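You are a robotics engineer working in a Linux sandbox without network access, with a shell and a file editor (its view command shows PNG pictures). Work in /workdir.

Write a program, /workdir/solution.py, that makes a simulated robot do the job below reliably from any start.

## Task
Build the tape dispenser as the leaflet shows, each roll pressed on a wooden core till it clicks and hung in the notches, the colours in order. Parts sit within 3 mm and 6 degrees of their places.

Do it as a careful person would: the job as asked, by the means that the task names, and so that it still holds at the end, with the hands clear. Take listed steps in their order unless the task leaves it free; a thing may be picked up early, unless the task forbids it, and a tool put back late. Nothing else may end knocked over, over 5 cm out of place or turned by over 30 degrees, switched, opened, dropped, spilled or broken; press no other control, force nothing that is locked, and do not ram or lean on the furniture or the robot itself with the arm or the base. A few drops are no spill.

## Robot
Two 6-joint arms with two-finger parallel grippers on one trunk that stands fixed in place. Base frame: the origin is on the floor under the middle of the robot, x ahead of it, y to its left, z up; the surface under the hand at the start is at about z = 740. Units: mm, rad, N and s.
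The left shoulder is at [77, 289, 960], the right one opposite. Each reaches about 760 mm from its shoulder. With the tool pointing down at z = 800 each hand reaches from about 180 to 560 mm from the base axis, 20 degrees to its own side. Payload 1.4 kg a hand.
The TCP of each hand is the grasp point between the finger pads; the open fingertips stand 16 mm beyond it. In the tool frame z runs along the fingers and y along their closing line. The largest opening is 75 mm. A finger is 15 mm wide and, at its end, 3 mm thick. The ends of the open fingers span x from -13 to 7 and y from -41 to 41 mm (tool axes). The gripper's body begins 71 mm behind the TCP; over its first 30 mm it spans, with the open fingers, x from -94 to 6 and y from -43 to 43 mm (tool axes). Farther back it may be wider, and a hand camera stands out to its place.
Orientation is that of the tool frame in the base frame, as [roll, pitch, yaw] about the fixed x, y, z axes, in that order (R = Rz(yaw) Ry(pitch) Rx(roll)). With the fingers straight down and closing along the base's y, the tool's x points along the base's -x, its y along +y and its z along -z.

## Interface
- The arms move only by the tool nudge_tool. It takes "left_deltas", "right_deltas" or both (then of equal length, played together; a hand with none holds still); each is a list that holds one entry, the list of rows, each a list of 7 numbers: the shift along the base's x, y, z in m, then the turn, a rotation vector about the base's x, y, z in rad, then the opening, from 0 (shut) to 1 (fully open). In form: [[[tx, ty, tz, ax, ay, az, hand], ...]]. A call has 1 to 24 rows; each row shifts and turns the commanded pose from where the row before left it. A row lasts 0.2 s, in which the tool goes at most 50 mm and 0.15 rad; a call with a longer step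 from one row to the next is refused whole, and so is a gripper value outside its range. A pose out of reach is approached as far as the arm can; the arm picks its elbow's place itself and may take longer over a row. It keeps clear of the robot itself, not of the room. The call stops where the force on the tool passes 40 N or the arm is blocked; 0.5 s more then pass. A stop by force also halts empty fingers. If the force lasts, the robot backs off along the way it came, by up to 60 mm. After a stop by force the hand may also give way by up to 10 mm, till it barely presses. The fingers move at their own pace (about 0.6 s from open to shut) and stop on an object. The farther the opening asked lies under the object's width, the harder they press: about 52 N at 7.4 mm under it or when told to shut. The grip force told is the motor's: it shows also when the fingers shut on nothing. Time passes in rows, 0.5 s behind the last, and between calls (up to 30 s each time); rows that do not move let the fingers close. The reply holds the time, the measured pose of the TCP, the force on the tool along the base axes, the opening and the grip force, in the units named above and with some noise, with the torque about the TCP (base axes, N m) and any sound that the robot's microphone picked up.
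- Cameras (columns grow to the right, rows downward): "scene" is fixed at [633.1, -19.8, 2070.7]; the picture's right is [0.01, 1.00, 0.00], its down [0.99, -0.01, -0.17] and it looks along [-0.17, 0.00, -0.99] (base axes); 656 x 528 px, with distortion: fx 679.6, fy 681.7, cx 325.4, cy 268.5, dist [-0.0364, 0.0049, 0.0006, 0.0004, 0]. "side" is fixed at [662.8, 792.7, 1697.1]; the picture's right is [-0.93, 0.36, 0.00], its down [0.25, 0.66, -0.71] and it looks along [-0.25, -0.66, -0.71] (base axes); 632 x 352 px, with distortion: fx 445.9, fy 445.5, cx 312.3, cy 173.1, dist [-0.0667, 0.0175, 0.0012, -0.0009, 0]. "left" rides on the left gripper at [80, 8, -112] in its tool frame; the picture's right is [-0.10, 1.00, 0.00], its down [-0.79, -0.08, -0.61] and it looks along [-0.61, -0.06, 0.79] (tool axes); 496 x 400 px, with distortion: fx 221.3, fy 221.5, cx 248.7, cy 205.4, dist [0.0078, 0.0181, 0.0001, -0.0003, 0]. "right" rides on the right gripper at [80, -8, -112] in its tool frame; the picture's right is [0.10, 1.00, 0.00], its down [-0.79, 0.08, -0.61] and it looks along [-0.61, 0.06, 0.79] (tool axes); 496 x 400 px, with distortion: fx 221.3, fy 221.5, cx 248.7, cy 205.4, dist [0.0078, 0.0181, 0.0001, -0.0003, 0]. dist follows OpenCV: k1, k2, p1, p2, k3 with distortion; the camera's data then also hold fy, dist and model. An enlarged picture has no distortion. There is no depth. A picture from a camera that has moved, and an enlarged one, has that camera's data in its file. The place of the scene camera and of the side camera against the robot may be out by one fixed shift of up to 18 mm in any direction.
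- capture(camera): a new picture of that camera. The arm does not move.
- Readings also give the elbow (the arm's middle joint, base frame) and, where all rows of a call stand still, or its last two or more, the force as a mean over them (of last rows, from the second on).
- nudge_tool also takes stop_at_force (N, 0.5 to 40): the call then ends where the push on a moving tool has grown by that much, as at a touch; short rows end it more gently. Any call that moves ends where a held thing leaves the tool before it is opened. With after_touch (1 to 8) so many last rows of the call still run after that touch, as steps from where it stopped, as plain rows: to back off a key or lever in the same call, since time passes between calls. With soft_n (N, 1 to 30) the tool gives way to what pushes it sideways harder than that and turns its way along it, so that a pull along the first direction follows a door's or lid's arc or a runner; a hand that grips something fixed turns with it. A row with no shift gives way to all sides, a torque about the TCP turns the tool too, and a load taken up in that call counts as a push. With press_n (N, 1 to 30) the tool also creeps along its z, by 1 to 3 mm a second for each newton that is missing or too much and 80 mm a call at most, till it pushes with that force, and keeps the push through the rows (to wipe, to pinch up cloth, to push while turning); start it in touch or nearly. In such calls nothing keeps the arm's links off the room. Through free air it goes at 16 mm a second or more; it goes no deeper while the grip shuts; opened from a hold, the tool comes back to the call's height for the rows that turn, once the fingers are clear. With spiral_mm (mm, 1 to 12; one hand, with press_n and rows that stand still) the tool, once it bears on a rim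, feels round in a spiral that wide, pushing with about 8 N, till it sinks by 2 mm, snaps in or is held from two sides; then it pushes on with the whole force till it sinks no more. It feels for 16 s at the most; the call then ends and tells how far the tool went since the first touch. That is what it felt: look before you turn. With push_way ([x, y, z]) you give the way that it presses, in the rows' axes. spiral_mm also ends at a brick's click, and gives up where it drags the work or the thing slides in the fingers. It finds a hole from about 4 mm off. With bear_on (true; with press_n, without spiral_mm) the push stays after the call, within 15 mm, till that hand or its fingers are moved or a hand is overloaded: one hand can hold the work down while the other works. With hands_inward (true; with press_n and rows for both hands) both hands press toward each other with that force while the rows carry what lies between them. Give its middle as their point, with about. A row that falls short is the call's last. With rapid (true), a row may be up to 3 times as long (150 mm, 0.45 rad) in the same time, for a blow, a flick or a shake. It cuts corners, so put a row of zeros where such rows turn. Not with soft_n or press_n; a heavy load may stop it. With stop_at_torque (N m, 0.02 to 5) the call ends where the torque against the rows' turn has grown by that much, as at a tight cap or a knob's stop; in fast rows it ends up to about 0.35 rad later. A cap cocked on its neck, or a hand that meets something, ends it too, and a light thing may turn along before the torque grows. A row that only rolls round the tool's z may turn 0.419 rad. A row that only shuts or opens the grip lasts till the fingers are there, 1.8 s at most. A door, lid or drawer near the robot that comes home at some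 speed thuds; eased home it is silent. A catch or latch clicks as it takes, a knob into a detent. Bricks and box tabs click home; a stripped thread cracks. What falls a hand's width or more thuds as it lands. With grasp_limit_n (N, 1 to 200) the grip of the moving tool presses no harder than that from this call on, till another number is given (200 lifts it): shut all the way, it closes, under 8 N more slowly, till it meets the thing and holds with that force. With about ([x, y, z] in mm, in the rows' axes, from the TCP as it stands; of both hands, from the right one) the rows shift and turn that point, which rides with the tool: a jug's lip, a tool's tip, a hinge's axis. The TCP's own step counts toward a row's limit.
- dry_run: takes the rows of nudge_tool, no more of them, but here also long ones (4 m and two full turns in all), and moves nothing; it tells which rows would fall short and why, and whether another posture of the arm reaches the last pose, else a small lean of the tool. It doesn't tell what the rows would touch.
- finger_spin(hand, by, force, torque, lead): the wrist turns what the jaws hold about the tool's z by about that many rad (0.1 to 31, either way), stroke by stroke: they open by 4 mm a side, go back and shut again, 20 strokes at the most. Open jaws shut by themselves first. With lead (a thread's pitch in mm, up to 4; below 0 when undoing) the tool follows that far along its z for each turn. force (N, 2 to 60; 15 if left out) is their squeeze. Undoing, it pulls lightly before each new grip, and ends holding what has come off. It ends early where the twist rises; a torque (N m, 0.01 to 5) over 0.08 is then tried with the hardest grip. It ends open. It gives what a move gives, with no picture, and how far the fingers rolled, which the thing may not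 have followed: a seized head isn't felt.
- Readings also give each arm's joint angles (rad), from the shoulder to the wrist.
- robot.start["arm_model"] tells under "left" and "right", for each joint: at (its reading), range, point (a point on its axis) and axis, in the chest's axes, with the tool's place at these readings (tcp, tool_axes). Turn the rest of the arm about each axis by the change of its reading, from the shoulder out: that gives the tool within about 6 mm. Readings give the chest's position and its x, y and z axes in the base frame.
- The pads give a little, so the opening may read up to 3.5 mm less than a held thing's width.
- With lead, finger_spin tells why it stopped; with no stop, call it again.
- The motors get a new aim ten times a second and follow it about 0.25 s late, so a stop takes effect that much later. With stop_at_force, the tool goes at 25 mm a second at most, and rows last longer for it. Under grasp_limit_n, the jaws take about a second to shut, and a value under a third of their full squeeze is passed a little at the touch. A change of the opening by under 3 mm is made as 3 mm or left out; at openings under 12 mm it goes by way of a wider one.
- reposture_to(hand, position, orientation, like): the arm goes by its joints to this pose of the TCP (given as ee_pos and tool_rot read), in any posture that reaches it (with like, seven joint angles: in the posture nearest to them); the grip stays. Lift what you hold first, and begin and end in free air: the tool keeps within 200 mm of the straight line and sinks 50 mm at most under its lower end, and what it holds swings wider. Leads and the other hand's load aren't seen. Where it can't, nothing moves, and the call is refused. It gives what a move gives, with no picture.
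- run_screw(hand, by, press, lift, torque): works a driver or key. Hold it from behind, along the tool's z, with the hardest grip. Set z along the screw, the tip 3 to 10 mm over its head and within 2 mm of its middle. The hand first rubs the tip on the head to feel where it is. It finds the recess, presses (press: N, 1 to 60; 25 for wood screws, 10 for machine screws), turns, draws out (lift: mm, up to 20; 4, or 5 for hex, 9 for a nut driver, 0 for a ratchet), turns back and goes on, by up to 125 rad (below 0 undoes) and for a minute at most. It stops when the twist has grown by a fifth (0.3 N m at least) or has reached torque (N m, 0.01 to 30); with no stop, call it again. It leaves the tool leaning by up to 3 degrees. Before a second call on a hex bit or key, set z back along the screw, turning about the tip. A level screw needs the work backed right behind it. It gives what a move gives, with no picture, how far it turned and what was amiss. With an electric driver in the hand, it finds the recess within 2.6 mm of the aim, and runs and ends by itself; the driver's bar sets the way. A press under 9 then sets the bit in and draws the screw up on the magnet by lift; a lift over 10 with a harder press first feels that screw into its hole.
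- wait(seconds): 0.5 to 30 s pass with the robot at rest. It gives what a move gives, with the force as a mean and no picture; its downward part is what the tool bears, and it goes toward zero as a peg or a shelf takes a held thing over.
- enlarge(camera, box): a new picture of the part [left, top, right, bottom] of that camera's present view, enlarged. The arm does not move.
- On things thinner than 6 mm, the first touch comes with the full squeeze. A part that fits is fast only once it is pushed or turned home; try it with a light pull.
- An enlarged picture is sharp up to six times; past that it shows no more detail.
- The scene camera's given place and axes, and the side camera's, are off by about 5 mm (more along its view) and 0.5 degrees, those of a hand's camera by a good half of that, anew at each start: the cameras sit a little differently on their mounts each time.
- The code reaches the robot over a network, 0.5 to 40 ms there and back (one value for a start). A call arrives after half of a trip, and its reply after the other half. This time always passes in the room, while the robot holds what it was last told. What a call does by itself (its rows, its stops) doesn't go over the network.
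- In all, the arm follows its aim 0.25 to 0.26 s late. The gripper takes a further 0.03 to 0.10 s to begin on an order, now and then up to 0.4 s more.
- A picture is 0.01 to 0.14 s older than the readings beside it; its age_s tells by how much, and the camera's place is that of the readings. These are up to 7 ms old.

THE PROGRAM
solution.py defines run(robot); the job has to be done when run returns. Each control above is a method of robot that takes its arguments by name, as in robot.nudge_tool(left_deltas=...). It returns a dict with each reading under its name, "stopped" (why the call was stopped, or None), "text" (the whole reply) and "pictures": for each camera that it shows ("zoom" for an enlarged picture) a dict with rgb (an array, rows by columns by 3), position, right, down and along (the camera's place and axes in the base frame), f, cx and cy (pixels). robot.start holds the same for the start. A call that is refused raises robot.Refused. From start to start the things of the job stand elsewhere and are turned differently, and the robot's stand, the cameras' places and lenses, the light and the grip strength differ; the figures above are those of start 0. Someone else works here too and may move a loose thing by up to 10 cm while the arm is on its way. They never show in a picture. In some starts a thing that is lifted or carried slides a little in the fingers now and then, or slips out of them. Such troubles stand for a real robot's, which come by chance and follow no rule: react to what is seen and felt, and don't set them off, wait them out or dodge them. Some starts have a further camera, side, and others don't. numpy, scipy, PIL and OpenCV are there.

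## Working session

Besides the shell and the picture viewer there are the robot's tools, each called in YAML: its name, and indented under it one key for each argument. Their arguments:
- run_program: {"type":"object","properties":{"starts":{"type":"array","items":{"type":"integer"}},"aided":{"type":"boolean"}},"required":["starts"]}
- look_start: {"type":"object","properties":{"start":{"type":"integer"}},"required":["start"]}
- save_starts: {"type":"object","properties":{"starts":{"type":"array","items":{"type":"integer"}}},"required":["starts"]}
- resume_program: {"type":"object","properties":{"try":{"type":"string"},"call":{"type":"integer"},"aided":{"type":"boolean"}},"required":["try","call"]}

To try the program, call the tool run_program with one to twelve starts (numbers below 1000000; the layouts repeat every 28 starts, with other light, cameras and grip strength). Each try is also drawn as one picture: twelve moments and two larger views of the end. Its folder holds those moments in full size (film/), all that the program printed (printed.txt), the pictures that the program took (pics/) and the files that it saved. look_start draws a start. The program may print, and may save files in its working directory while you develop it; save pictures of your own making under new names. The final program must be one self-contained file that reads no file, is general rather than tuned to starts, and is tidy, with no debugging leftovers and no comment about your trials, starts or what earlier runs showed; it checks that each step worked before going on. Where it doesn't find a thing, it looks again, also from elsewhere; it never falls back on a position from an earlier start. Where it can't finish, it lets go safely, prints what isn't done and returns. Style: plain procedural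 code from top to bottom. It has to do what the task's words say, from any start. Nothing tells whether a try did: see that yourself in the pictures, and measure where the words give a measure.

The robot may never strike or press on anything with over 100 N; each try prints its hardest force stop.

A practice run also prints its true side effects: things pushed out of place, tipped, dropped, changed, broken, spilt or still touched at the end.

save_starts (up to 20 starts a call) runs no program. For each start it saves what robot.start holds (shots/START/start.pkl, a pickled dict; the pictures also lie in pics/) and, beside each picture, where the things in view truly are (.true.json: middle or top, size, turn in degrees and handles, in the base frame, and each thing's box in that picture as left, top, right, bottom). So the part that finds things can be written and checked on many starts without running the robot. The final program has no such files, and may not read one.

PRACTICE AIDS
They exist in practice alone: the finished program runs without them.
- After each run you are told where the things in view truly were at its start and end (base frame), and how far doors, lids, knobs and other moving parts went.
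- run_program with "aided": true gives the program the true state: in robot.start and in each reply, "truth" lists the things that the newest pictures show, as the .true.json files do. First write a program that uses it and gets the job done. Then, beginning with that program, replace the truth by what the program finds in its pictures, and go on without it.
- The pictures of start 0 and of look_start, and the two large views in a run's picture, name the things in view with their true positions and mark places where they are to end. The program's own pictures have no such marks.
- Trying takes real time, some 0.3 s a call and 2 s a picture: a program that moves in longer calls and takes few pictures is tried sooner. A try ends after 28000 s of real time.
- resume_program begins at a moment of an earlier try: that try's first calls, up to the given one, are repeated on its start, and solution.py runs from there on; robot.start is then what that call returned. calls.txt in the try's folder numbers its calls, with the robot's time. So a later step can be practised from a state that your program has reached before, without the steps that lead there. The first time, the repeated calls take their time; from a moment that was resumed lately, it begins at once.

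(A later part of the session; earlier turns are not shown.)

```bash
cd /workdir && ls && wc -l src/*.py dev/*.py
```

```text
__pycache__
dev
mk.sh
pics
runs
shots
solution.py
src
start0
tmp
  144 src/a_math.py
  192 src/b_camera.py
  231 src/c_shapes.py
  161 src/c_sight.py
  360 src/d_arm.py
   19 dev/e1.py
   15 dev/e2.py
   40 dev/e3.py
   12 dev/e4.py
   27 dev/e5.py
   39 dev/e6.py
   20 dev/e7.py
   19 dev/e8.py
   21 dev/e9.py
   28 dev/hook.py
   49 dev/x_kin.py
   86 dev/x_mat.py
   42 dev/x_rig.py
 1505 total
```

```bash
cd /workdir && cat src/a_math.py src/b_camera.py
```

```text
"""Builds the tape dispenser of the leaflet with two soft arms.

All places are kept in the frame of the grid on the cutting mat (x along the bench, y away from the robot, z up,
mm), which every camera can see. The arms are calibrated against that grid, and each grasp and each fit is
steered by pictures from the hand's own camera.
"""
import itertools
from types import SimpleNamespace

import cv2
import numpy as np
from scipy.ndimage import gaussian_filter1d, maximum_filter1d
from scipy.spatial import ConvexHull
from scipy.spatial.transform import Rotation

job = SimpleNamespace()


class Trouble(Exception):
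    """A step that cannot go on as planned."""


# ---------------------------------------------------------------- poses

def turn(vector):
    return cv2.Rodrigues(np.asarray(vector, float))[0]


def rx(angle):
    return turn([angle, 0, 0])


def ry(angle):
    return turn([0, angle, 0])


def rz(angle):
    return turn([0, 0, angle])


def pose(rotation=None, place=(0, 0, 0)):
    T = np.eye(4)
    T[:3, 3] = place
    if rotation is not None:
        T[:3, :3] = rotation
    return T


def shift(x=0.0, y=0.0, z=0.0):
    return pose(None, (x, y, z))


def flat(x, y, yaw=0.0, z=0.0):
    return pose(rz(yaw), (x, y, z))


def yaw_of(T):
    return np.arctan2(T[1, 0], T[0, 0])


def inverse(T):
    return pose(T[:3, :3].T, -T[:3, :3].T @ T[:3, 3])


def apply(T, points):
    return np.asarray(points, float) @ T[:3, :3].T + T[:3, 3]


def twist(T, x):
    """T shifted by x[:3] and turned about its own origin by x[3:], both in the outer axes."""
    return pose(turn(x[3:]) @ T[:3, :3], T[:3, 3] + x[:3])


def gap(T, origin):
    """The twist that leads from origin to T."""
    return np.r_[T[:3, 3] - origin[:3, 3], Rotation.from_matrix(T[:3, :3] @ origin[:3, :3].T).as_rotvec()]


def between(first, last, step, step_angle=0.1):
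    """Poses along the straight way from first (left out) to last."""
    x = gap(last, first)
    count = int(max(np.linalg.norm(x[:3]) / step, np.linalg.norm(x[3:]) / step_angle)) + 1
    return [twist(first, x * k / count) for k in range(1, count + 1)]


def pointing(yaw, tilt=0.0):
    """Tool axes with the fingers down, then leant forward by tilt; the camera is on the side away from yaw."""
    return rz(yaw) @ ry(-tilt) @ np.diag([-1.0, 1.0, -1.0])


# ---------------------------------------------------------------- kinematics

JOINT_LOW = np.array([-2.58, -1.53, 0.04, -1.535, 0.04, -2.059])
JOINT_HIGH = np.array([3.01, 2.05, 3.05, 1.535, 3.10, 2.059])
UPPER_ARM, FOREARM, FOREARM_BEND = 264.0, np.hypot(60.0, 245.0), np.arctan2(60.0, 245.0)
STRAIGHT = FOREARM_BEND + 0.12


def chain(side, q):
    """The tool's pose in the base frame, with a point on each joint's axis and these axes."""
    R0 = rz(-side * q[0])
    R1, R2, R3 = (R0 @ ry(angle) for angle in np.cumsum(q[1:4]))
    R4 = R3 @ rx(-side * q[4])
    R5 = R4 @ ry(q[5])
    points = np.cumsum([(60, 300 * side, 960), 20 * R0[:, 0], UPPER_ARM * R1[:, 2], R2 @ (-60, 0, 245),
                        74 * R3[:, 2], (0, 0, 0)], axis=0)
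    axes = np.array([(0, 0, -side), R0[:, 1], R0[:, 1], R0[:, 1], -side * R3[:, 0], R4[:, 1]])
    return pose(R5 @ rx(side * np.pi / 2), points[5] + R5 @ (44, -166.3 * side, 0)), points, axes


def jacobian(points, axes, at):
    return np.vstack([np.cross(axes, at - points).T, axes.T])


def joints_for(side, T):
    """The joint angles for a tool pose in the base frame, or None where the arm is too short."""
    wrist = T[:3, 3] - T[:3, :3] @ (44, 0, 166.3) - (60, 300 * side, 960)
    azimuth = np.arctan2(wrist[1], wrist[0])
    R = rz(-azimuth) @ T[:3, :3]
    swing, pitch = np.arccos(np.clip(-side * R[1, 2], -1, 1)), np.arctan2(R[0, 2], R[2, 2]) % (2 * np.pi)
    out, up = np.hypot(wrist[0], wrist[1]) - 20 - 74 * np.sin(pitch), wrist[2] - 74 * np.cos(pitch)
    cosine = (out ** 2 + up ** 2 - UPPER_ARM ** 2 - FOREARM ** 2) / (2 * UPPER_ARM * FOREARM)
    if abs(cosine) > 1:
        return None
    bend = np.arccos(cosine)
    shoulder = np.arctan2(out, up) - np.arctan2(FOREARM * np.sin(bend), UPPER_ARM + FOREARM * cosine)
    elbow = bend + FOREARM_BEND
    roll = (ry(pitch) @ rx(-side * swing)).T @ R @ rx(-side * np.pi / 2)
    return np.array([-side * azimuth, shoulder, elbow, pitch - shoulder - elbow, swing,
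                     np.arctan2(roll[0, 2], roll[0, 0])])


def gravity_load(side, q):
    """The torque of the arm's own weight on each joint, N m."""
    tool, points, axes = chain(side, q)
    masses = ((1, 1.47, points[1:3].mean(0)), (2, 0.98, points[2:4].mean(0)), (3, 0.8, points[4]),
              (5, 0.7, apply(tool, (-44, 0, -110))))
    load = np.zeros(6)
    for last, mass, centre in masses:
        lever = (centre - points[:last + 1]) * mass * 9.81e-3
        load[:last + 1] += axes[:last + 1, 1] * lever[:, 0] - axes[:last + 1, 0] * lever[:, 1]
    return load


# ---------------------------------------------------------------- pictures and the mat's grid

TABLE_HEIGHT = 740.0
MAT_LOW, MAT_HIGH = np.array([-15.0, -25.0]), np.array([655.0, 265.0])
AREA_LOW, AREA_HIGH = np.array([-60.0, -60.0]), np.array([720.0, 450.0])


def prepare(raw):
    """A picture without distortion; told is the camera's pose as the robot gives it."""
    rgb = raw['rgb']
    if 'dist' in raw:
        lens = np.array([[raw['f'], 0, raw['cx']], [0, raw.get('fy', raw['f']), raw['cy']], [0, 0, 1]])
        ideal = np.array([[raw['f'], 0, raw['cx']], [0, raw['f'], raw['cy']], [0, 0, 1]])
        maps = cv2.initUndistortRectifyMap(lens, np.array(raw['dist'], float), None, ideal, rgb.shape[1::-1],
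                                           cv2.CV_32F)
        rgb = cv2.remap(rgb, *maps, cv2.INTER_CUBIC, borderMode=cv2.BORDER_REPLICATE)
    axes = Rotation.from_matrix(np.array([raw['right'], raw['down'], raw['along']]).T).as_matrix()
    return SimpleNamespace(rgb=rgb.astype(np.float32), f=raw['f'], centre=np.array([raw['cx'], raw['cy']]) - 0.5,
                           size=np.array(rgb.shape[1::-1]), told=pose(axes, raw['position']), pose=None,
                           hand=[], chroma=None)


def photograph(camera, box=None):
    if box is None:
        return prepare(job.robot.capture(camera=camera)['pictures'][camera])
    return prepare(job.robot.enlarge(camera=camera, box=[int(edge) for edge in box])['pictures']['zoom'])


def project(picture, points):
    local = (np.asarray(points, float) - picture.pose[:3, 3]) @ picture.pose[:3, :3]
    return picture.f * local[..., :2] / np.maximum(local[..., 2:], 1e-3) + picture.centre


def in_frame(picture, pixels, border=2):
    return np.all((pixels > border) & (pixels < picture.size - 1 - border), axis=-1)


def rays(picture, pixels):
    return np.concatenate([(pixels - picture.centre) / picture.f, np.ones(pixels.shape[:-1] + (1,))], axis=-1)


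def sample(image, pixels):
    """The image's values at any array of pixel places."""
    places = np.clip(pixels, -1e4, 1e4).astype(np.float32).reshape(-1, 2)
    padded = np.concatenate([places, np.zeros((1024 - len(places) % 1024, 2), np.float32)]).reshape(-1, 1024, 2)
    values = cv2.remap(image, padded, None, cv2.INTER_LINEAR).reshape((-1,) + image.shape[2:])
    return values[:len(places)].reshape(pixels.shape[:-1] + image.shape[2:])


def plane_points(low, high, step, z=0.0):
    x, y = np.meshgrid(*(np.arange(*span) for span in zip(low, high, step * np.ones(2))))
    return np.stack([x, y, np.full(x.shape, z)], axis=-1)


def mat_mask(picture):
    red, green, blue = cv2.split(cv2.GaussianBlur(picture.rgb, (0, 0), 1.2) + 4)
    return ((green > 1.2 * red) & (blue > 0.72 * green) & (blue < 1.25 * green)).astype(np.float32)


def grid_lines(picture):
    """Points on the light lines of the mat: rays through each, along its line and beside it, and its strength."""
    sigma = 1.1 if picture.f < 900 else 1.5
    light = np.log(picture.rgb.mean(2) + 12)
    x = np.arange(-7, 8)
    bell = np.exp(-x * x / 2 / sigma ** 2) / (sigma * np.sqrt(2 * np.pi))
    taps = [bell, bell * x / sigma ** 2, bell * (x * x - sigma ** 2) / sigma ** 4]
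    gx, gy, xx, xy, yy = (cv2.sepFilter2D(light, cv2.CV_32F, taps[a], taps[b])
                          for a, b in ((1, 0), (0, 1), (2, 0), (1, 1), (0, 2)))
    root = np.hypot(xx - yy, 2 * xy)
    ridge = (root - xx - yy) / 2
    angle = 0.5 * np.arctan2(-2 * xy, yy - xx)
    offset = (gx * np.cos(angle) + gy * np.sin(angle)) / np.maximum(ridge, 1e-6)
    found = (ridge > 0.004) & (np.abs(offset) < 0.55) & (np.abs(root - ridge) < 0.45 * ridge)
    normals = np.c_[np.cos(angle[found]), np.sin(angle[found])]
    pixels = np.argwhere(found)[:, ::-1] + offset[found][:, None] * normals
    mask, colour = mat_mask(picture), sample(picture.rgb, pixels)
    keep = (sample(mask, pixels + 3 * sigma * normals) > 0.9) & (sample(mask, pixels - 3 * sigma * normals) > 0.9)
    keep &= colour[:, 1] > 1.05 * colour[:, 0]
    pixels, normals, strength = pixels[keep], normals[keep], ridge[found][keep]
    return (rays(picture, np.stack([pixels, pixels + normals[:, ::-1] * (-1, 1), pixels + normals])),
            strength / np.percentile(np.r_[strength, 0.02], 97))


def grid_guesses(lines, guess, spread):
    """Camera poses near guess under which the strong lines fall on a 50 mm grid."""
    pick = np.nonzero(lines[1] > 0.45)[0]
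    pick = pick[::len(pick) // 250 + 1]
    first, second = lines[0][:2, pick] @ guess[:3, :3].T
    across = np.argmax(np.abs(np.cross(first, second)[:, :2]), axis=1)
    x = np.random.default_rng(0).multivariate_normal(np.zeros(6), spread, 4000)
    ways = (Rotation.from_rotvec(x[:, 3:]).as_matrix() @ first.T).astype(np.float32)
    reach = (guess[2, 3] + x[:, 2:3]).astype(np.float32) / np.maximum(-ways[:, 2], 0.05)
    score = 0
    for axis in (0, 1):
        phase = (ways[:, axis] * reach)[:, across == axis] * np.float32(2 * np.pi / 50)
        cosine, sine = np.cos(phase).sum(1), np.sin(phase).sum(1)
        score = score + np.hypot(cosine, sine) / max(len(pick), 1)
        x[:, axis] += (25 - np.arctan2(sine, cosine) * 25 / np.pi - guess[axis, 3] - x[:, axis]) % 50 - 25
    far = np.einsum('ij,jk,ik->i', x, np.linalg.inv(spread), x)
    return [twist(guess, x[i]) for i in np.argsort(0.004 * far - score)[:4]]


def grid_fit(lines, camera, guess, spread):
    """Refines a camera pose on the grid; also tells how many strong lines' points fit, and their share."""
    local, strength = lines
    prior, index, strong = np.linalg.inv(spread), np.arange(len(strength)), strength > 0.45
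    for pitch, width in ((50, 4), (50, 2.5), (50, 1.5), (50, 0.8), (10, 0.6), (10, 0.4), (10, 0.4)):
        ways = local @ camera[:3, :3].T
        hit, along, beside = ways * (camera[2, 3] / np.maximum(-ways[..., 2:], 0.05))
        axis = np.argmin(np.abs(along - hit)[:, :2], axis=1)
        scale = np.abs(beside - hit)[index, axis] + 1e-6
        usable = (np.abs(along - hit)[index, axis] < 0.3 * np.abs(along - hit)[index, 1 - axis]) & (scale < 2.5)
        error = (hit[index, axis] + camera[axis, 3] + pitch / 2) % pitch - pitch / 2
        slope = np.eye(3)[axis] - np.outer(hit[index, axis] / hit[:, 2], (0, 0, 1))
        J = np.c_[slope, np.cross(hit, slope)]
        weight = (usable & (strong | (pitch == 10))) * np.minimum(2 * strength, 1) ** 2
        weight *= 0.02 / (1 + (error / np.maximum(width, 0.5 * scale)) ** 2) ** 2 / (scale ** 2 + (width / 2) ** 2)
        step = np.linalg.solve(J.T * weight @ J + prior, J.T @ (weight * error) + prior @ gap(camera, guess))
        camera = twist(camera, -step)
    fits = usable & strong & (np.abs((hit[index, axis] + camera[axis, 3] + 25) % 50 - 25) < np.maximum(scale, 0.5))
    return camera, int(fits.sum()), fits.sum() / max((usable & strong).sum(), 1)


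def localise(picture, lines, guess, spread):
    """Sets the picture's pose from the grid. Returns the number of line points that bear it out, or 0."""
    doubt = np.sqrt(np.trace(spread[:3, :3]))
    camera, count, share = guess, 0, 0
    if len(lines[1]) > 100:
        starts = [guess] + (grid_guesses(lines, guess, spread) if doubt > 3 else [])
        camera, count, share = max((grid_fit(lines, start, guess, spread) for start in starts), key=lambda fit: fit[1])
    if count and doubt > 12 and any(thing.shape.edges is not None for thing in job.things):
        def agreement(candidate):
            picture.pose = candidate
            return sum(evidence(thing.shape, thing.pose, [picture], slack=2.5)[0]
                       for thing in job.things if thing.shape.edges is not None)
        camera = max((shift(50 * i, 50 * j) @ camera for i in (-1, 0, 1) for j in (-1, 0, 1)), key=agreement)
    x = gap(camera, guess)
    good = count > 60 and share > 0.75 and x @ np.linalg.solve(spread, x) < 50
    picture.pose = camera if good else guess
    return count if good else 0


def find_mat(picture):
    """Sets the pose of a picture of the scene camera from the outline of the mat."""
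    picture.pose = shift(z=-TABLE_HEIGHT) @ picture.told
    mask, step, best = mat_mask(picture), 4, (-np.inf, None)
    points = plane_points((-800, -800), (800, 800), step)
    size = ((MAT_HIGH - MAT_LOW) / step).round().astype(int)
    for yaw in np.radians(np.arange(-180, 0, 1.5)):
        frame = flat(400, 0, yaw)
        view = sample(mask, project(picture, apply(frame, points)))
        inner, outer = (cv2.boxFilter(view, -1, tuple(size + rim), normalize=False) for rim in (0, 16))
        _, score, _, (column, row) = cv2.minMaxLoc(2 * inner - outer)
        if score > best[0]:
            best = score, frame @ shift(*(points[row, column, :2] - (MAT_LOW + MAT_HIGH) / 2))
    if best[0] < 0.2 * size.prod():
        raise Trouble('the cutting mat is not in view')
    picture.pose = inverse(best[1]) @ picture.pose


def bench_frame(picture):
    """The frame of the mat in the base frame, by a picture of the scene camera."""
    middle = shift(*(MAT_LOW + MAT_HIGH) / 2)
    bench = picture.told @ inverse(picture.pose) @ middle
    return flat(*bench[:2, 3], yaw_of(bench), TABLE_HEIGHT) @ inverse(middle)


def scene_tiles():
    """Enlarged pictures of the whole work area by the scene camera."""
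    tiles, size = [], (AREA_HIGH - AREA_LOW) / (3, 2)
    for corner in plane_points(AREA_LOW, AREA_HIGH - 1, size).reshape(-1, 3):
        pixels = project(job.scene, corner + block((-15, size[0] + 15), (-15, size[1] + 15), (0, 30)))
        low, high = np.clip([pixels.min(0), pixels.max(0)], 0, job.scene.size)
        if np.all(high - low > 40):
            tiles.append(photograph('scene', np.r_[low, high]))
            tiles[-1].pose = job.scene.pose @ inverse(job.scene.told) @ tiles[-1].told
    return tiles


def refine_scene(tiles):
    """Sharpens the scene camera's pose on the grid in its enlarged pictures."""
    found = [grid_lines(tile) for tile in tiles]
    local = [lines[0] @ tile.told[:3, :3].T @ job.scene.told[:3, :3] for lines, tile in zip(found, tiles)]
    pivot = np.eye(6)
    pivot[:3, 3:] = np.cross(np.eye(3), job.scene.pose[:3, 3] - (*(MAT_LOW + MAT_HIGH) / 2, 0)).T
    pivot[:3, 2] = (job.scene.pose[:3, 3] - (*(MAT_LOW + MAT_HIGH) / 2, 0)) / job.scene.pose[2, 3]
    localise(job.scene, (np.concatenate(local, axis=1), np.concatenate([lines[1] for lines in found])),
             job.scene.pose, pivot @ np.diag([6, 6, 15, 0.008, 0.008, 0.015]) ** 2 @ pivot.T)
    for tile in tiles:
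        tile.pose = job.scene.pose @ inverse(job.scene.told) @ tile.told
```

```bash
cd /workdir && cat src/c_shapes.py src/c_sight.py
```

```text
# ---------------------------------------------------------------- shapes of the parts

# How the colour changes on crossing an edge into a part, as weights of red, green and blue.
BRIGHT, DARK, WARM, RED, PALE = (0.4, 0.4, 0.2), (-0.5, -0.4, -0.1), (1.2, 0, -1.2), (1, -1, 0), (0.15, 0.15, 0.7)
BROWN, ANY = (0.5, -0.8, -0.6), (0, 0, 0)
TAPES = {'red': RED, 'yellow': (0.8, 0.4, -1), 'green': (-0.3, 2, -1.5), 'blue': (-0.2, -0.8, 1.2)}
SLOTS, RACK_SLOTS = 29.0 * np.arange(-2, 3), 36.0 * np.arange(-2, 3)
HOLES = [(x, y) for x in (-38.0, 38.0) for y in (-36.0, 36.0)]
FLOOR, BASE_TOP, JIG_TOP = 6.0, 16.0, 12.0
RAIL_SLOT, RAIL_SEAT, NOTCH, NOTCH_SEAT = -33.0, 27.0, 12.2, 37.6
CORE_PIN, CORE_MIDDLE, ROLL_SEAT = 5.0, 14.0, 6.5
CHEEK_PROFILE = [[(-42, 2), (-40.5, 0), (-35, 0), (-35, 39.5), (-36.2, 42), (-42, 42)],
                 [(-35, 0), (-31, 0), (-31, 34), (-35, 34)],
                 [(-31, 0), (-21, 0), (-21, 30), (-24, 42), (-29.8, 42), (-31, 39.5)],
                 [(-21, 0), (-16, 0), (-16, 30), (-21, 30)],
                 [(-16, 0), (7.7, 0), (7.7, 49.5), (5.3, 53), (-3, 51.5), (-8, 47.6), (-16, 30)],
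                 [(7.7, 0), (16.7, 0), (16.7, 33.8), (7.7, 33.8)],
                 [(16.7, 0), (40.5, 0), (42, 2), (42, 40), (36, 49), (25, 53), (19.1, 53), (16.7, 49.5)]]


def block(xs, ys, zs):
    return np.array(list(itertools.product(xs, ys, zs)), float)


def ring(radius, z, x=0.0, y=0.0, sides=24):
    angles = np.arange(sides) * 2 * np.pi / sides
    return np.c_[x + radius * np.cos(angles), y + radius * np.sin(angles), np.full(sides, z)]


def drum(radius, low, high, sides=32):
    return np.r_[ring(radius, low, sides=sides), ring(radius, high, sides=sides)]


def rectangle(half_x, front, back, z, x=0.0):
    return np.array([(x - half_x, front, z), (x + half_x, front, z), (x + half_x, back, z), (x - half_x, back, z)])


def stroke(start, end, inward, faces, tone, spacing):
    """Samples of a straight edge: place, direction, the way into the part, the normals of its two faces, tone."""
    length = np.linalg.norm(end - start)
    count = int(length / spacing) + 1
    places = start + np.outer((np.arange(count) + 0.5) / count, end - start)
    return np.c_[places, np.tile(np.r_[(end - start) / length, inward, *faces, tone], (count, 1))]


def rim(corners, tone, spacing=3.0):
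    """Samples of the edge of a flat face whose corners run anticlockwise."""
    normal = np.cross(corners[1] - corners[0], corners[2] - corners[1])
    normal = normal / np.linalg.norm(normal)
    return np.concatenate([stroke(a, b, np.cross(normal, b - a), (normal, -normal), tone, spacing)
                           for a, b in zip(corners, np.roll(corners, -1, axis=0))])


def circle(radius, z, tone, x=0.0, y=0.0):
    sides = 12 + 4 * int(radius / 2.5)
    return rim(ring(radius / np.cos(np.pi / sides), z, x, y, sides), tone, 99)


def outline(piece, tone, spacing=3.0):
    """Samples of all edges of a convex piece; each counts where it is seen as part of the silhouette."""
    hull, rows = ConvexHull(piece), []
    for face, neighbours in enumerate(hull.neighbors):
        for corner, other in enumerate(neighbours):
            normals = hull.equations[[face, other], :3]
            if other > face and normals[0] @ normals[1] < 0.9999:
                ends = piece[np.delete(hull.simplices[face], corner)]
                rows.append(stroke(*ends, -normals.sum(0), normals, tone, spacing))
    return np.concatenate(rows)


def make_shape(pieces, edges=(), **spots):
    """A union of convex pieces, with the edges that show in pictures and level spots of a known colour."""
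    planes = [np.unique(ConvexHull(piece).equations.round(5), axis=0) for piece in pieces]
    corners = np.concatenate(pieces)
    middle = (corners.min(0) + corners.max(0)) / 2
    shape = SimpleNamespace(planes=np.concatenate(planes), first=np.cumsum([0] + [len(p) for p in planes[:-1]]),
                            pieces=pieces, corners=corners, middle=middle, spots=spots, edges=None,
                            radius=np.linalg.norm(corners - middle, axis=1).max())
    if len(edges):
        rows, solid = np.concatenate(edges), new_thing('', shape, np.eye(4))
        place, first, second = rows[:, :3], rows[:, 9:12], rows[:, 12:15]
        exposed = [distance(solid, place + 0.6 * a - 0.3 * b) > 0 for a, b in ((first, second), (second, first))]
        shape.edges = rows[exposed[0] & (exposed[1] | ((first * second).sum(1) < -0.99))]
        shape.skin = shape.edges[np.unique(np.round(shape.edges[:, :3] / 7), axis=0, return_index=True)[1], :3]
    return shape


def new_thing(name, shape, where):
    return SimpleNamespace(name=name, shape=shape, pose=where)


def distance(thing, points):
    """A lower bound of each point's distance from the thing; below 0 inside it."""
    planes = thing.shape.planes
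    heights = apply(inverse(thing.pose), points) @ planes[:, :3].T + planes[:, 3]
    return np.maximum.reduceat(heights, thing.shape.first, axis=1).min(1)


def hides(thing, points, eye):
    """Which of the points the thing hides from the eye."""
    planes, local = thing.shape.planes, inverse(thing.pose)
    here = apply(local, points) @ planes[:, :3].T + planes[:, 3] + 0.35
    rate = planes[:, :3] @ apply(local, eye) + planes[:, 3] + 0.35 - here
    crossing = -here / np.where(np.abs(rate) < 1e-9, 1e-9, rate)
    enter = np.maximum.reduceat(np.where(rate < 0, crossing, 0), thing.shape.first, axis=1)
    leave = np.minimum.reduceat(np.where(rate < 0, 1, crossing), thing.shape.first, axis=1)
    return (np.maximum(enter, 0) < np.minimum(leave, 1)).any(1)


def base_shape():
    edges = [rim(rectangle(6.3, -42.5, 42.5, BASE_TOP, x), DARK, 4) for x in SLOTS]
    edges = np.concatenate(edges + [rim(rectangle(75, -42.5, 50.5, BASE_TOP), BRIGHT, 4)])
    stripe = rim(rectangle(75, -50.5, -42.5, BASE_TOP), RED, 4)
    return make_shape([block((-75, 75), (-50.5, 50.5), (0, BASE_TOP))], [edges[edges[:, 1] > -42.4], stripe],
                      red=block(np.arange(-68, 69, 8), [-46.5], [BASE_TOP]),
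                      wood=block((-70, -43.5, -14.5, 14.5, 43.5, 70), (-30, 0, 30, 45), [BASE_TOP]))


def jig_shape():
    edges = [rim(rectangle(62, -60, 60, JIG_TOP), BRIGHT, 5)] + [circle(4.7, JIG_TOP, DARK, *hole) for hole in HOLES]
    return make_shape([block((-62, 62), (-60, 60), (0, JIG_TOP))], edges,
                      wood=block(np.arange(-56, 57, 14), np.arange(-54, 55, 18), [JIG_TOP]),
                      mat=rim(rectangle(70, -68, 68, JIG_TOP), ANY, 12)[:, :3])


def cheek_pieces(x=0.0, z=0.0):
    return [np.array([(x + side, u, z + v) for side in (-5, 5) for u, v in piece], float) for piece in CHEEK_PROFILE]


def cheek_shape():
    tops = [rim(rectangle(4.99, front, front + 5.8, 42), BRIGHT, 2) for front in (-42, -29.8)]
    return make_shape(cheek_pieces(), [outline(piece, BROWN, 2.5) for piece in cheek_pieces()] + tops)


def rack_shape(loaded):
    """The rack, with or without the five cheeks that stand in it."""
    tray = block((-84.7, 84.7), (-49.6, 49.6), (0, JIG_TOP))
    cheeks = [piece for x in RACK_SLOTS for piece in cheek_pieces(x, FLOOR)] if loaded else []
    edges = [rim(rectangle(84.7, -49.6, 49.6, JIG_TOP), BRIGHT, 4), outline(tray, WARM, 5)]
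    return make_shape([tray] + cheeks, edges + [outline(piece, BROWN, 8) for piece in cheeks],
                      timber=block(np.arange(-78, 79, 12), np.arange(-42, 43, 12), [JIG_TOP]),
                      mat=rim(rectangle(97, -60, 60, JIG_TOP), ANY, 12)[:, :3])


def holder_shape(loaded):
    """The rail's holder, with or without the rail."""
    tray, rail = block((-79, 79), (-11.9, 11.9), (0, JIG_TOP)), [block((-71, 71), (-1.5, 1.5), (FLOOR, FLOOR + 22))]
    return make_shape([tray] + rail * loaded, [rim(rectangle(79, -11.9, 11.9, JIG_TOP), BRIGHT), outline(tray, WARM, 5)],
                      timber=block(np.arange(-72, 73, 12), (-8, 8), [JIG_TOP]),
                      mat=np.r_[block(np.r_[-70:-20:12, 70:20:-12], (-26, 26), [JIG_TOP]), block((-90, 90), (-8, 8), [JIG_TOP])])


def rail_shape():
    """The rail: a bar with the teeth of its comb below it."""
    ends = np.r_[-71, np.c_[SLOTS - 5.3, SLOTS + 5.3].ravel(), 71].reshape(-1, 2)
    pieces = [block((-71, 71), (-1.5, 1.5), (7, 22))] + [block(xs, (-1.5, 1.5), (0, 7)) for xs in ends]
    return make_shape(pieces, [outline(piece, ANY, 2.5) for piece in pieces])


def core_pieces():
    body = np.r_[drum(15.3, ROLL_SEAT, 21.7), ring(14, 23, sides=32)]
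    return [drum(3.75, 0, 28, 12), drum(17.5, CORE_PIN, ROLL_SEAT), body]


def core_shape():
    _, flange, body = core_pieces()
    return make_shape(core_pieces(), [outline(flange, WARM, 4), outline(body, WARM, 3), circle(3.4, 28, PALE)],
                      core=np.r_[ring(7, 20, sides=8), ring(12, 20, sides=12)])


def roll_shape(colour, z=0.0, core=()):
    """A roll whose lower face lies at z, on the given pieces of a core or by itself."""
    tape = drum(24, z, z + 15, 40)
    edges = [outline(tape, TAPES[colour], 4), circle(17, z + 15, PALE), circle(15.7, z + 15, DARK)]
    return make_shape([tape, *core], edges + [outline(piece, ANY, 4) for piece in core[1:2]],
                      **{colour: ring(20.7, z + 15, sides=16)})


def leaflet_shape():
    front = np.array([(-210, 0, 0), (210, 0, 0), (210, 146, 263), (-210, 146, 263)], float)
    return make_shape([np.r_[front, block((-210, 210), (0.1, 190), (0, 1))]], [rim(front, PALE, 8)])


def finger_section(z):
    """How far a finger reaches along the tool's -x at that z, and how thick it is there."""
    levels = (-70, -63, -60, -50, -40, -20, 0, 16)
    return (np.interp(z, levels, (-100, -100, -92, -68, -55, -35, -18, -5)),
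            np.interp(z, levels, (23, 23, 23, 20, 16, 8, 5.5, 3)))


def finger_shape(sign):
    def slab(levels):
        return np.concatenate([block((finger_section(z)[0], 6), (0, sign * finger_section(z)[1]), [z]) for z in levels])
    return make_shape([slab((16, 0, -20)), slab((-20, -40)), slab((-40, -70))])


def finger_balls():
    """Balls (x, y, z, radius) on the skin of one finger, y counted from its inner face."""
    balls = []
    for z in (16, 12, 8, 4, 0, -5, -10, -15, -21, -28, -36, -44, -52, -60, -68):
        reach, thickness = finger_section(z)
        for x in np.linspace(reach, 6, int((6 - reach) / (4 + 0.14 * (16 - z))) + 2):
            balls += [(x, y, z, 0.04 * (16 - z)) for y in (0, thickness)]
    return np.array(balls)


def body_balls():
    """Balls (x, y, z, radius) that cover the gripper's body, its motors and the hand's camera."""
    balls = [(*point, 8) for point in block(np.linspace(-91, 3, 7), np.linspace(-40, 40, 6), (-75, -96))]
    balls += [(-44, 0, z, 37) for z in (-115, -140, -166, -185)] + [(-88, 0, -111, 22)]
    balls += [(x, 0, -133, 14) for x in (0, 20, 40, 60)]
    return np.array(balls + [(94, 0, -131, 23), (84, 0, -117, 14)], float)


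BASE, JIG, CHEEK, RAIL, CORE, LEAFLET = (build() for build in (base_shape, jig_shape, cheek_shape, rail_shape,
                                                               core_shape, leaflet_shape))
RACK, FULL_RACK, HOLDER, FULL_HOLDER = rack_shape(False), rack_shape(True), holder_shape(False), holder_shape(True)
ROLLS = {colour: roll_shape(colour) for colour in TAPES}
SPOOLS = {colour: roll_shape(colour, ROLL_SEAT, core_pieces()) for colour in TAPES}
FINGERS = {sign: finger_shape(sign) for sign in (-1, 1)}
PALM = make_shape([block((-100, 6), (-43, 43), (-100, -66)), block((-100, -11), (-33, 33), (-215, -100))])
EYE_MOUNT = make_shape([block((-11, 112), (-22, 22), (-150, -108))])
LIMB = make_shape([drum(45, -45, 300, 10)])
FINGER_BALLS, BODY_BALLS = finger_balls(), body_balls()


def hand_solids(tool, opening):
    fingers = [new_thing('finger', FINGERS[sign], tool @ shift(y=sign * opening / 2)) for sign in FINGERS]
    return fingers + [new_thing('palm', PALM, tool)]


# ---------------------------------------------------------------- finding parts in pictures

# Each colour as log(red / green) and log(blue / green), with how far each may stray.
COLOURS = {'mat': (-0.45, -0.08, 0.2, 0.12), 'wood': (0.13, -0.22, 0.08, 0.13), 'timber': (0.25, -0.4, 0.2, 0.3),
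           'core': (0.3, -0.43, 0.09, 0.13), 'red': (0.85, -0.03, 0.25, 0.15), 'yellow': (0.12, -0.75, 0.1, 0.22),
           'green': (-0.42, -0.31, 0.15, 0.08), 'blue': (-0.37, 0.46, 0.22, 0.2)}
ON_TABLE = np.array([1, 1, 0.05, 0.0005, 0.0005, 0.01])


def others(*left_out):
    return [thing for thing in job.things if not any(thing is out for out in left_out)]


def in_view(picture, points, blockers):
    """Which of the points the picture shows."""
    eye = picture.pose[:3, 3]
    shown = in_frame(picture, project(picture, points), 4) & ((points - eye) @ picture.pose[:3, 2] > 20)
    for thing in blockers + picture.hand:
        ways, centre = points[shown] - eye, apply(thing.pose, thing.shape.middle) - eye
        near = np.linalg.norm(np.cross(ways, centre), axis=1) < thing.shape.radius * np.linalg.norm(ways, axis=1)
        index = np.nonzero(shown)[0][near]
        if len(index):
            shown[index] = ~hides(thing, points[index], eye)
    return shown


def edge_samples(picture, shape, where, blockers):
    """The visible samples of a shape's edges: places, pixels, inward normals in the picture, tones, weights."""
    view = apply(inverse(where), picture.pose[:3, 3]) - shape.edges[:, :3]
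    view /= np.linalg.norm(view, axis=1, keepdims=True)
    first, second = shape.edges[:, 9:12], shape.edges[:, 12:15]
    facing = (first * view).sum(1) * (second * view).sum(1) < 0.02 * np.minimum((first * second).sum(1), 0)
    rows, view = shape.edges[facing], view[facing]
    shown = in_view(picture, apply(where, rows[:, :3]), blockers + [new_thing('', shape, where)])
    rows, view = rows[shown], view[shown]
    points = apply(where, rows[:, :3])
    pixels = project(picture, points)
    along, inward = (project(picture, points + 0.01 * rows[:, k:k + 3] @ where[:3, :3].T) - pixels for k in (3, 6))
    normals = along[:, ::-1] * (-1, 1) / (np.linalg.norm(along, axis=1, keepdims=True) + 1e-9)
    normals *= np.sign((normals * inward).sum(1, keepdims=True))
    return SimpleNamespace(points=points, pixels=pixels, normals=normals, tones=rows[:, 15:],
                           weights=np.linalg.norm(np.cross(rows[:, 3:6], view), axis=1),
                           scale=picture.f / ((points - picture.pose[:3, 3]) @ picture.pose[:3, 2]))


def edge_responses(picture, samples, reach):
    """How strongly the picture changes in the expected way, at each pixel's step along the samples' normals."""
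    steps = np.arange(-reach - 1, reach + 2)
    places = samples.pixels[:, None] + steps[:, None] * samples.normals[:, None]
    beside = 1.3 * samples.normals[:, None, ::-1] * (-1, 1)
    profile = sum(sample(picture.rgb, places + k * beside) for k in (-1, 0, 1)) / 3
    change = (profile[:, 2:] - profile[:, :-2]) / 2 / (gaussian_filter1d(profile, 4, axis=1)[:, 1:-1] + 12)
    response = np.where(samples.tones.any(1)[:, None], (change * samples.tones[:, None]).sum(2),
                        0.5 * np.linalg.norm(change, axis=2))
    return gaussian_filter1d(response, 0.6, axis=1)


def saturate(response):
    return np.maximum(response, 0) / (np.abs(response) + 0.03)


def evidence(shape, where, pictures, slack=0.6, blockers=()):
    """The strength of the edges found within slack (mm) of the shape's, and the most that it could be."""
    found = expected = 0.0
    for picture in pictures:
        samples = edge_samples(picture, shape, where, list(blockers))
        if len(samples.points):
            near = np.abs(np.arange(-12, 13)) <= np.maximum(slack * samples.scale, 1)[:, None]
            weights = samples.weights * np.minimum(samples.scale, 1.5) ** 2
            found += weights @ (saturate(edge_responses(picture, samples, 12)) * near).max(1)
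            expected += weights.sum()
    return found, expected


def fit(thing, pictures, doubt, frame=None):
    """Moves a thing till its edges lie on the pictures'. doubt is how far it may shift and turn in that frame."""
    frame, first, blockers = thing.pose if frame is None else frame, thing.pose, others(thing)
    x, rng, doubt = np.zeros(6), np.random.default_rng(0), np.asarray(doubt, float)

    def moved(x):
        return frame @ twist(np.eye(4), x) @ inverse(frame) @ first

    def measure(scatter):
        for picture in pictures:
            samples = edge_samples(picture, thing.shape, moved(x), blockers)
            if len(samples.points) > 3:
                J = np.stack([((project(picture, apply(moved(x + 1e-3 * step) @ inverse(moved(x)), samples.points))
                                - samples.pixels) * samples.normals).sum(1) * 1e3 for step in np.eye(6)], axis=1)
                spread = np.median(np.linalg.norm(J * scatter, axis=1))
                yield samples, J, spread, edge_responses(picture, samples, int(min(3 * spread + 4, 70)))

    width = np.linalg.norm(doubt * np.r_[1, 1, 1, np.full(3, thing.shape.radius / 2)])
    for share in (1, 0.4, 0.16, 0.06):
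        if share * width > 0.7:
            tries = np.r_[np.zeros((1, 6)), rng.normal(size=(1200, 6)) * doubt * share]
            score, total = np.zeros(len(tries)), 1.0
            for samples, J, spread, response in measure(doubt * share):
                table = maximum_filter1d(saturate(response), 1 + 2 * int(0.15 * spread + 0.7), axis=1)
                table = gaussian_filter1d(table, 0.1 * spread + 0.5, axis=1)
                steps = np.clip(np.rint(tries @ J.T) + table.shape[1] // 2, 0, table.shape[1] - 1).astype(int)
                weights = samples.weights * np.minimum(samples.scale, 1.5) ** 2
                score, total = score + table[np.arange(len(J)), steps] @ weights, total + weights.sum()
            x = x + tries[np.argmax(score / total - 0.006 * (((x + tries) / doubt) ** 2).sum(1))]
    for window in (2.5, 1.5, 1.0):
        H, pull = np.diag(doubt ** -2.0), -x / doubt ** 2
        for samples, J, _, response in measure(np.zeros(6)):
            steps, rows = np.arange(-3, 4), np.arange(len(J))
            peaks = (response[:, 1:-1] >= response[:, :-2]) & (response[:, 1:-1] >= response[:, 2:])
            merit = saturate(response[:, 1:-1]) ** 2 * peaks / (1 + (steps / window) ** 2)
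            before, top, after = (response[rows, merit.argmax(1) + k] for k in range(3))
            error = steps[merit.argmax(1)] + (after - before) / np.maximum(2 * (2 * top - before - after), 1e-6)
            weight = 0.25 * samples.weights * (merit.max(1) > 0) * saturate(top) ** 2
            weight /= (1 + (error / window) ** 2) ** 2 * (0.4 ** 2 + (0.25 * samples.scale) ** 2)
            H, pull = H + J.T * weight @ J, pull + J.T @ (weight * error)
        x = x + np.linalg.solve(H, pull)
    found, expected = evidence(thing.shape, moved(x), pictures, blockers=blockers)
    return SimpleNamespace(pose=moved(x), score=found / (expected + 10), seen=expected, x=x,
                           doubt=np.sqrt(np.diag(np.linalg.inv(H))))


def colour_match(picture, pixels, colour):
    """How well the picture has that colour at these pixels, from 0 to 1."""
    if picture.chroma is None:
        light = np.log(cv2.GaussianBlur(picture.rgb, (0, 0), 1) + 4)
        picture.chroma = light[..., ::2] - light[..., 1:2]
        on_mat = picture.chroma[mat_mask(picture) > 0]
        if len(on_mat) > 5000:
            picture.chroma -= np.clip(np.median(on_mat, axis=0) - COLOURS['mat'][:2], -0.1, 0.1)
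    return np.exp(-0.5 * (((sample(picture.chroma, pixels) - COLOURS[colour][:2]) / COLOURS[colour][2:]) ** 2).sum(-1))


def candidates(shape, pictures, yaws, count, blockers, low=AREA_LOW, high=AREA_HIGH):
    """The level poses at which the pictures show the shape's colours best."""
    level, step = next(iter(shape.spots.values()))[0, 2], 3.0
    points = plane_points(low, high, step, level)
    maps, total = dict.fromkeys(shape.spots, 0.0), 0.15
    tall = [thing for thing in blockers if thing.shape.radius > 45 and apply(thing.pose, thing.shape.corners)[:, 2].max() > 25]
    for picture in pictures:
        pixels = project(picture, points)
        shown = in_view(picture, points.reshape(-1, 3), tall).reshape(points.shape[:2])
        sharpness = picture.f * picture.pose[2, 3] / ((points - picture.pose[:3, 3]) ** 2).sum(2)
        weight = shown * np.minimum(sharpness, 1) ** 2 * (sample(picture.rgb, pixels).max(2) > 30)
        total = total + weight
        for colour in maps:
            maps[colour] = maps[colour] + weight * colour_match(picture, pixels, colour)
    half, scores = int(shape.radius / step) + 8, []
    for yaw in yaws:
        scores.append(0)
        for colour, spots in shape.spots.items():
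            kernel = np.zeros((2 * half + 1, 2 * half + 1), np.float32)
            np.add.at(kernel, tuple(np.rint((spots @ rz(yaw).T)[:, 1::-1].T / step).astype(int) + half), 1 / len(spots))
            scores[-1] += cv2.filter2D((maps[colour] / total).astype(np.float32), -1, kernel,
                                       borderType=cv2.BORDER_CONSTANT) / len(maps)
    best, turned, found = np.max(scores, axis=0), np.argmax(scores, axis=0), []
    while len(found) < count and best.max() > 0.15:
        at = np.unravel_index(np.argmax(best), best.shape)
        found.append((flat(*points[at][:2], yaws[turned[at]]), best[at]))
        best[np.linalg.norm(points - points[at], axis=2) < 24] = 0
    return found
```

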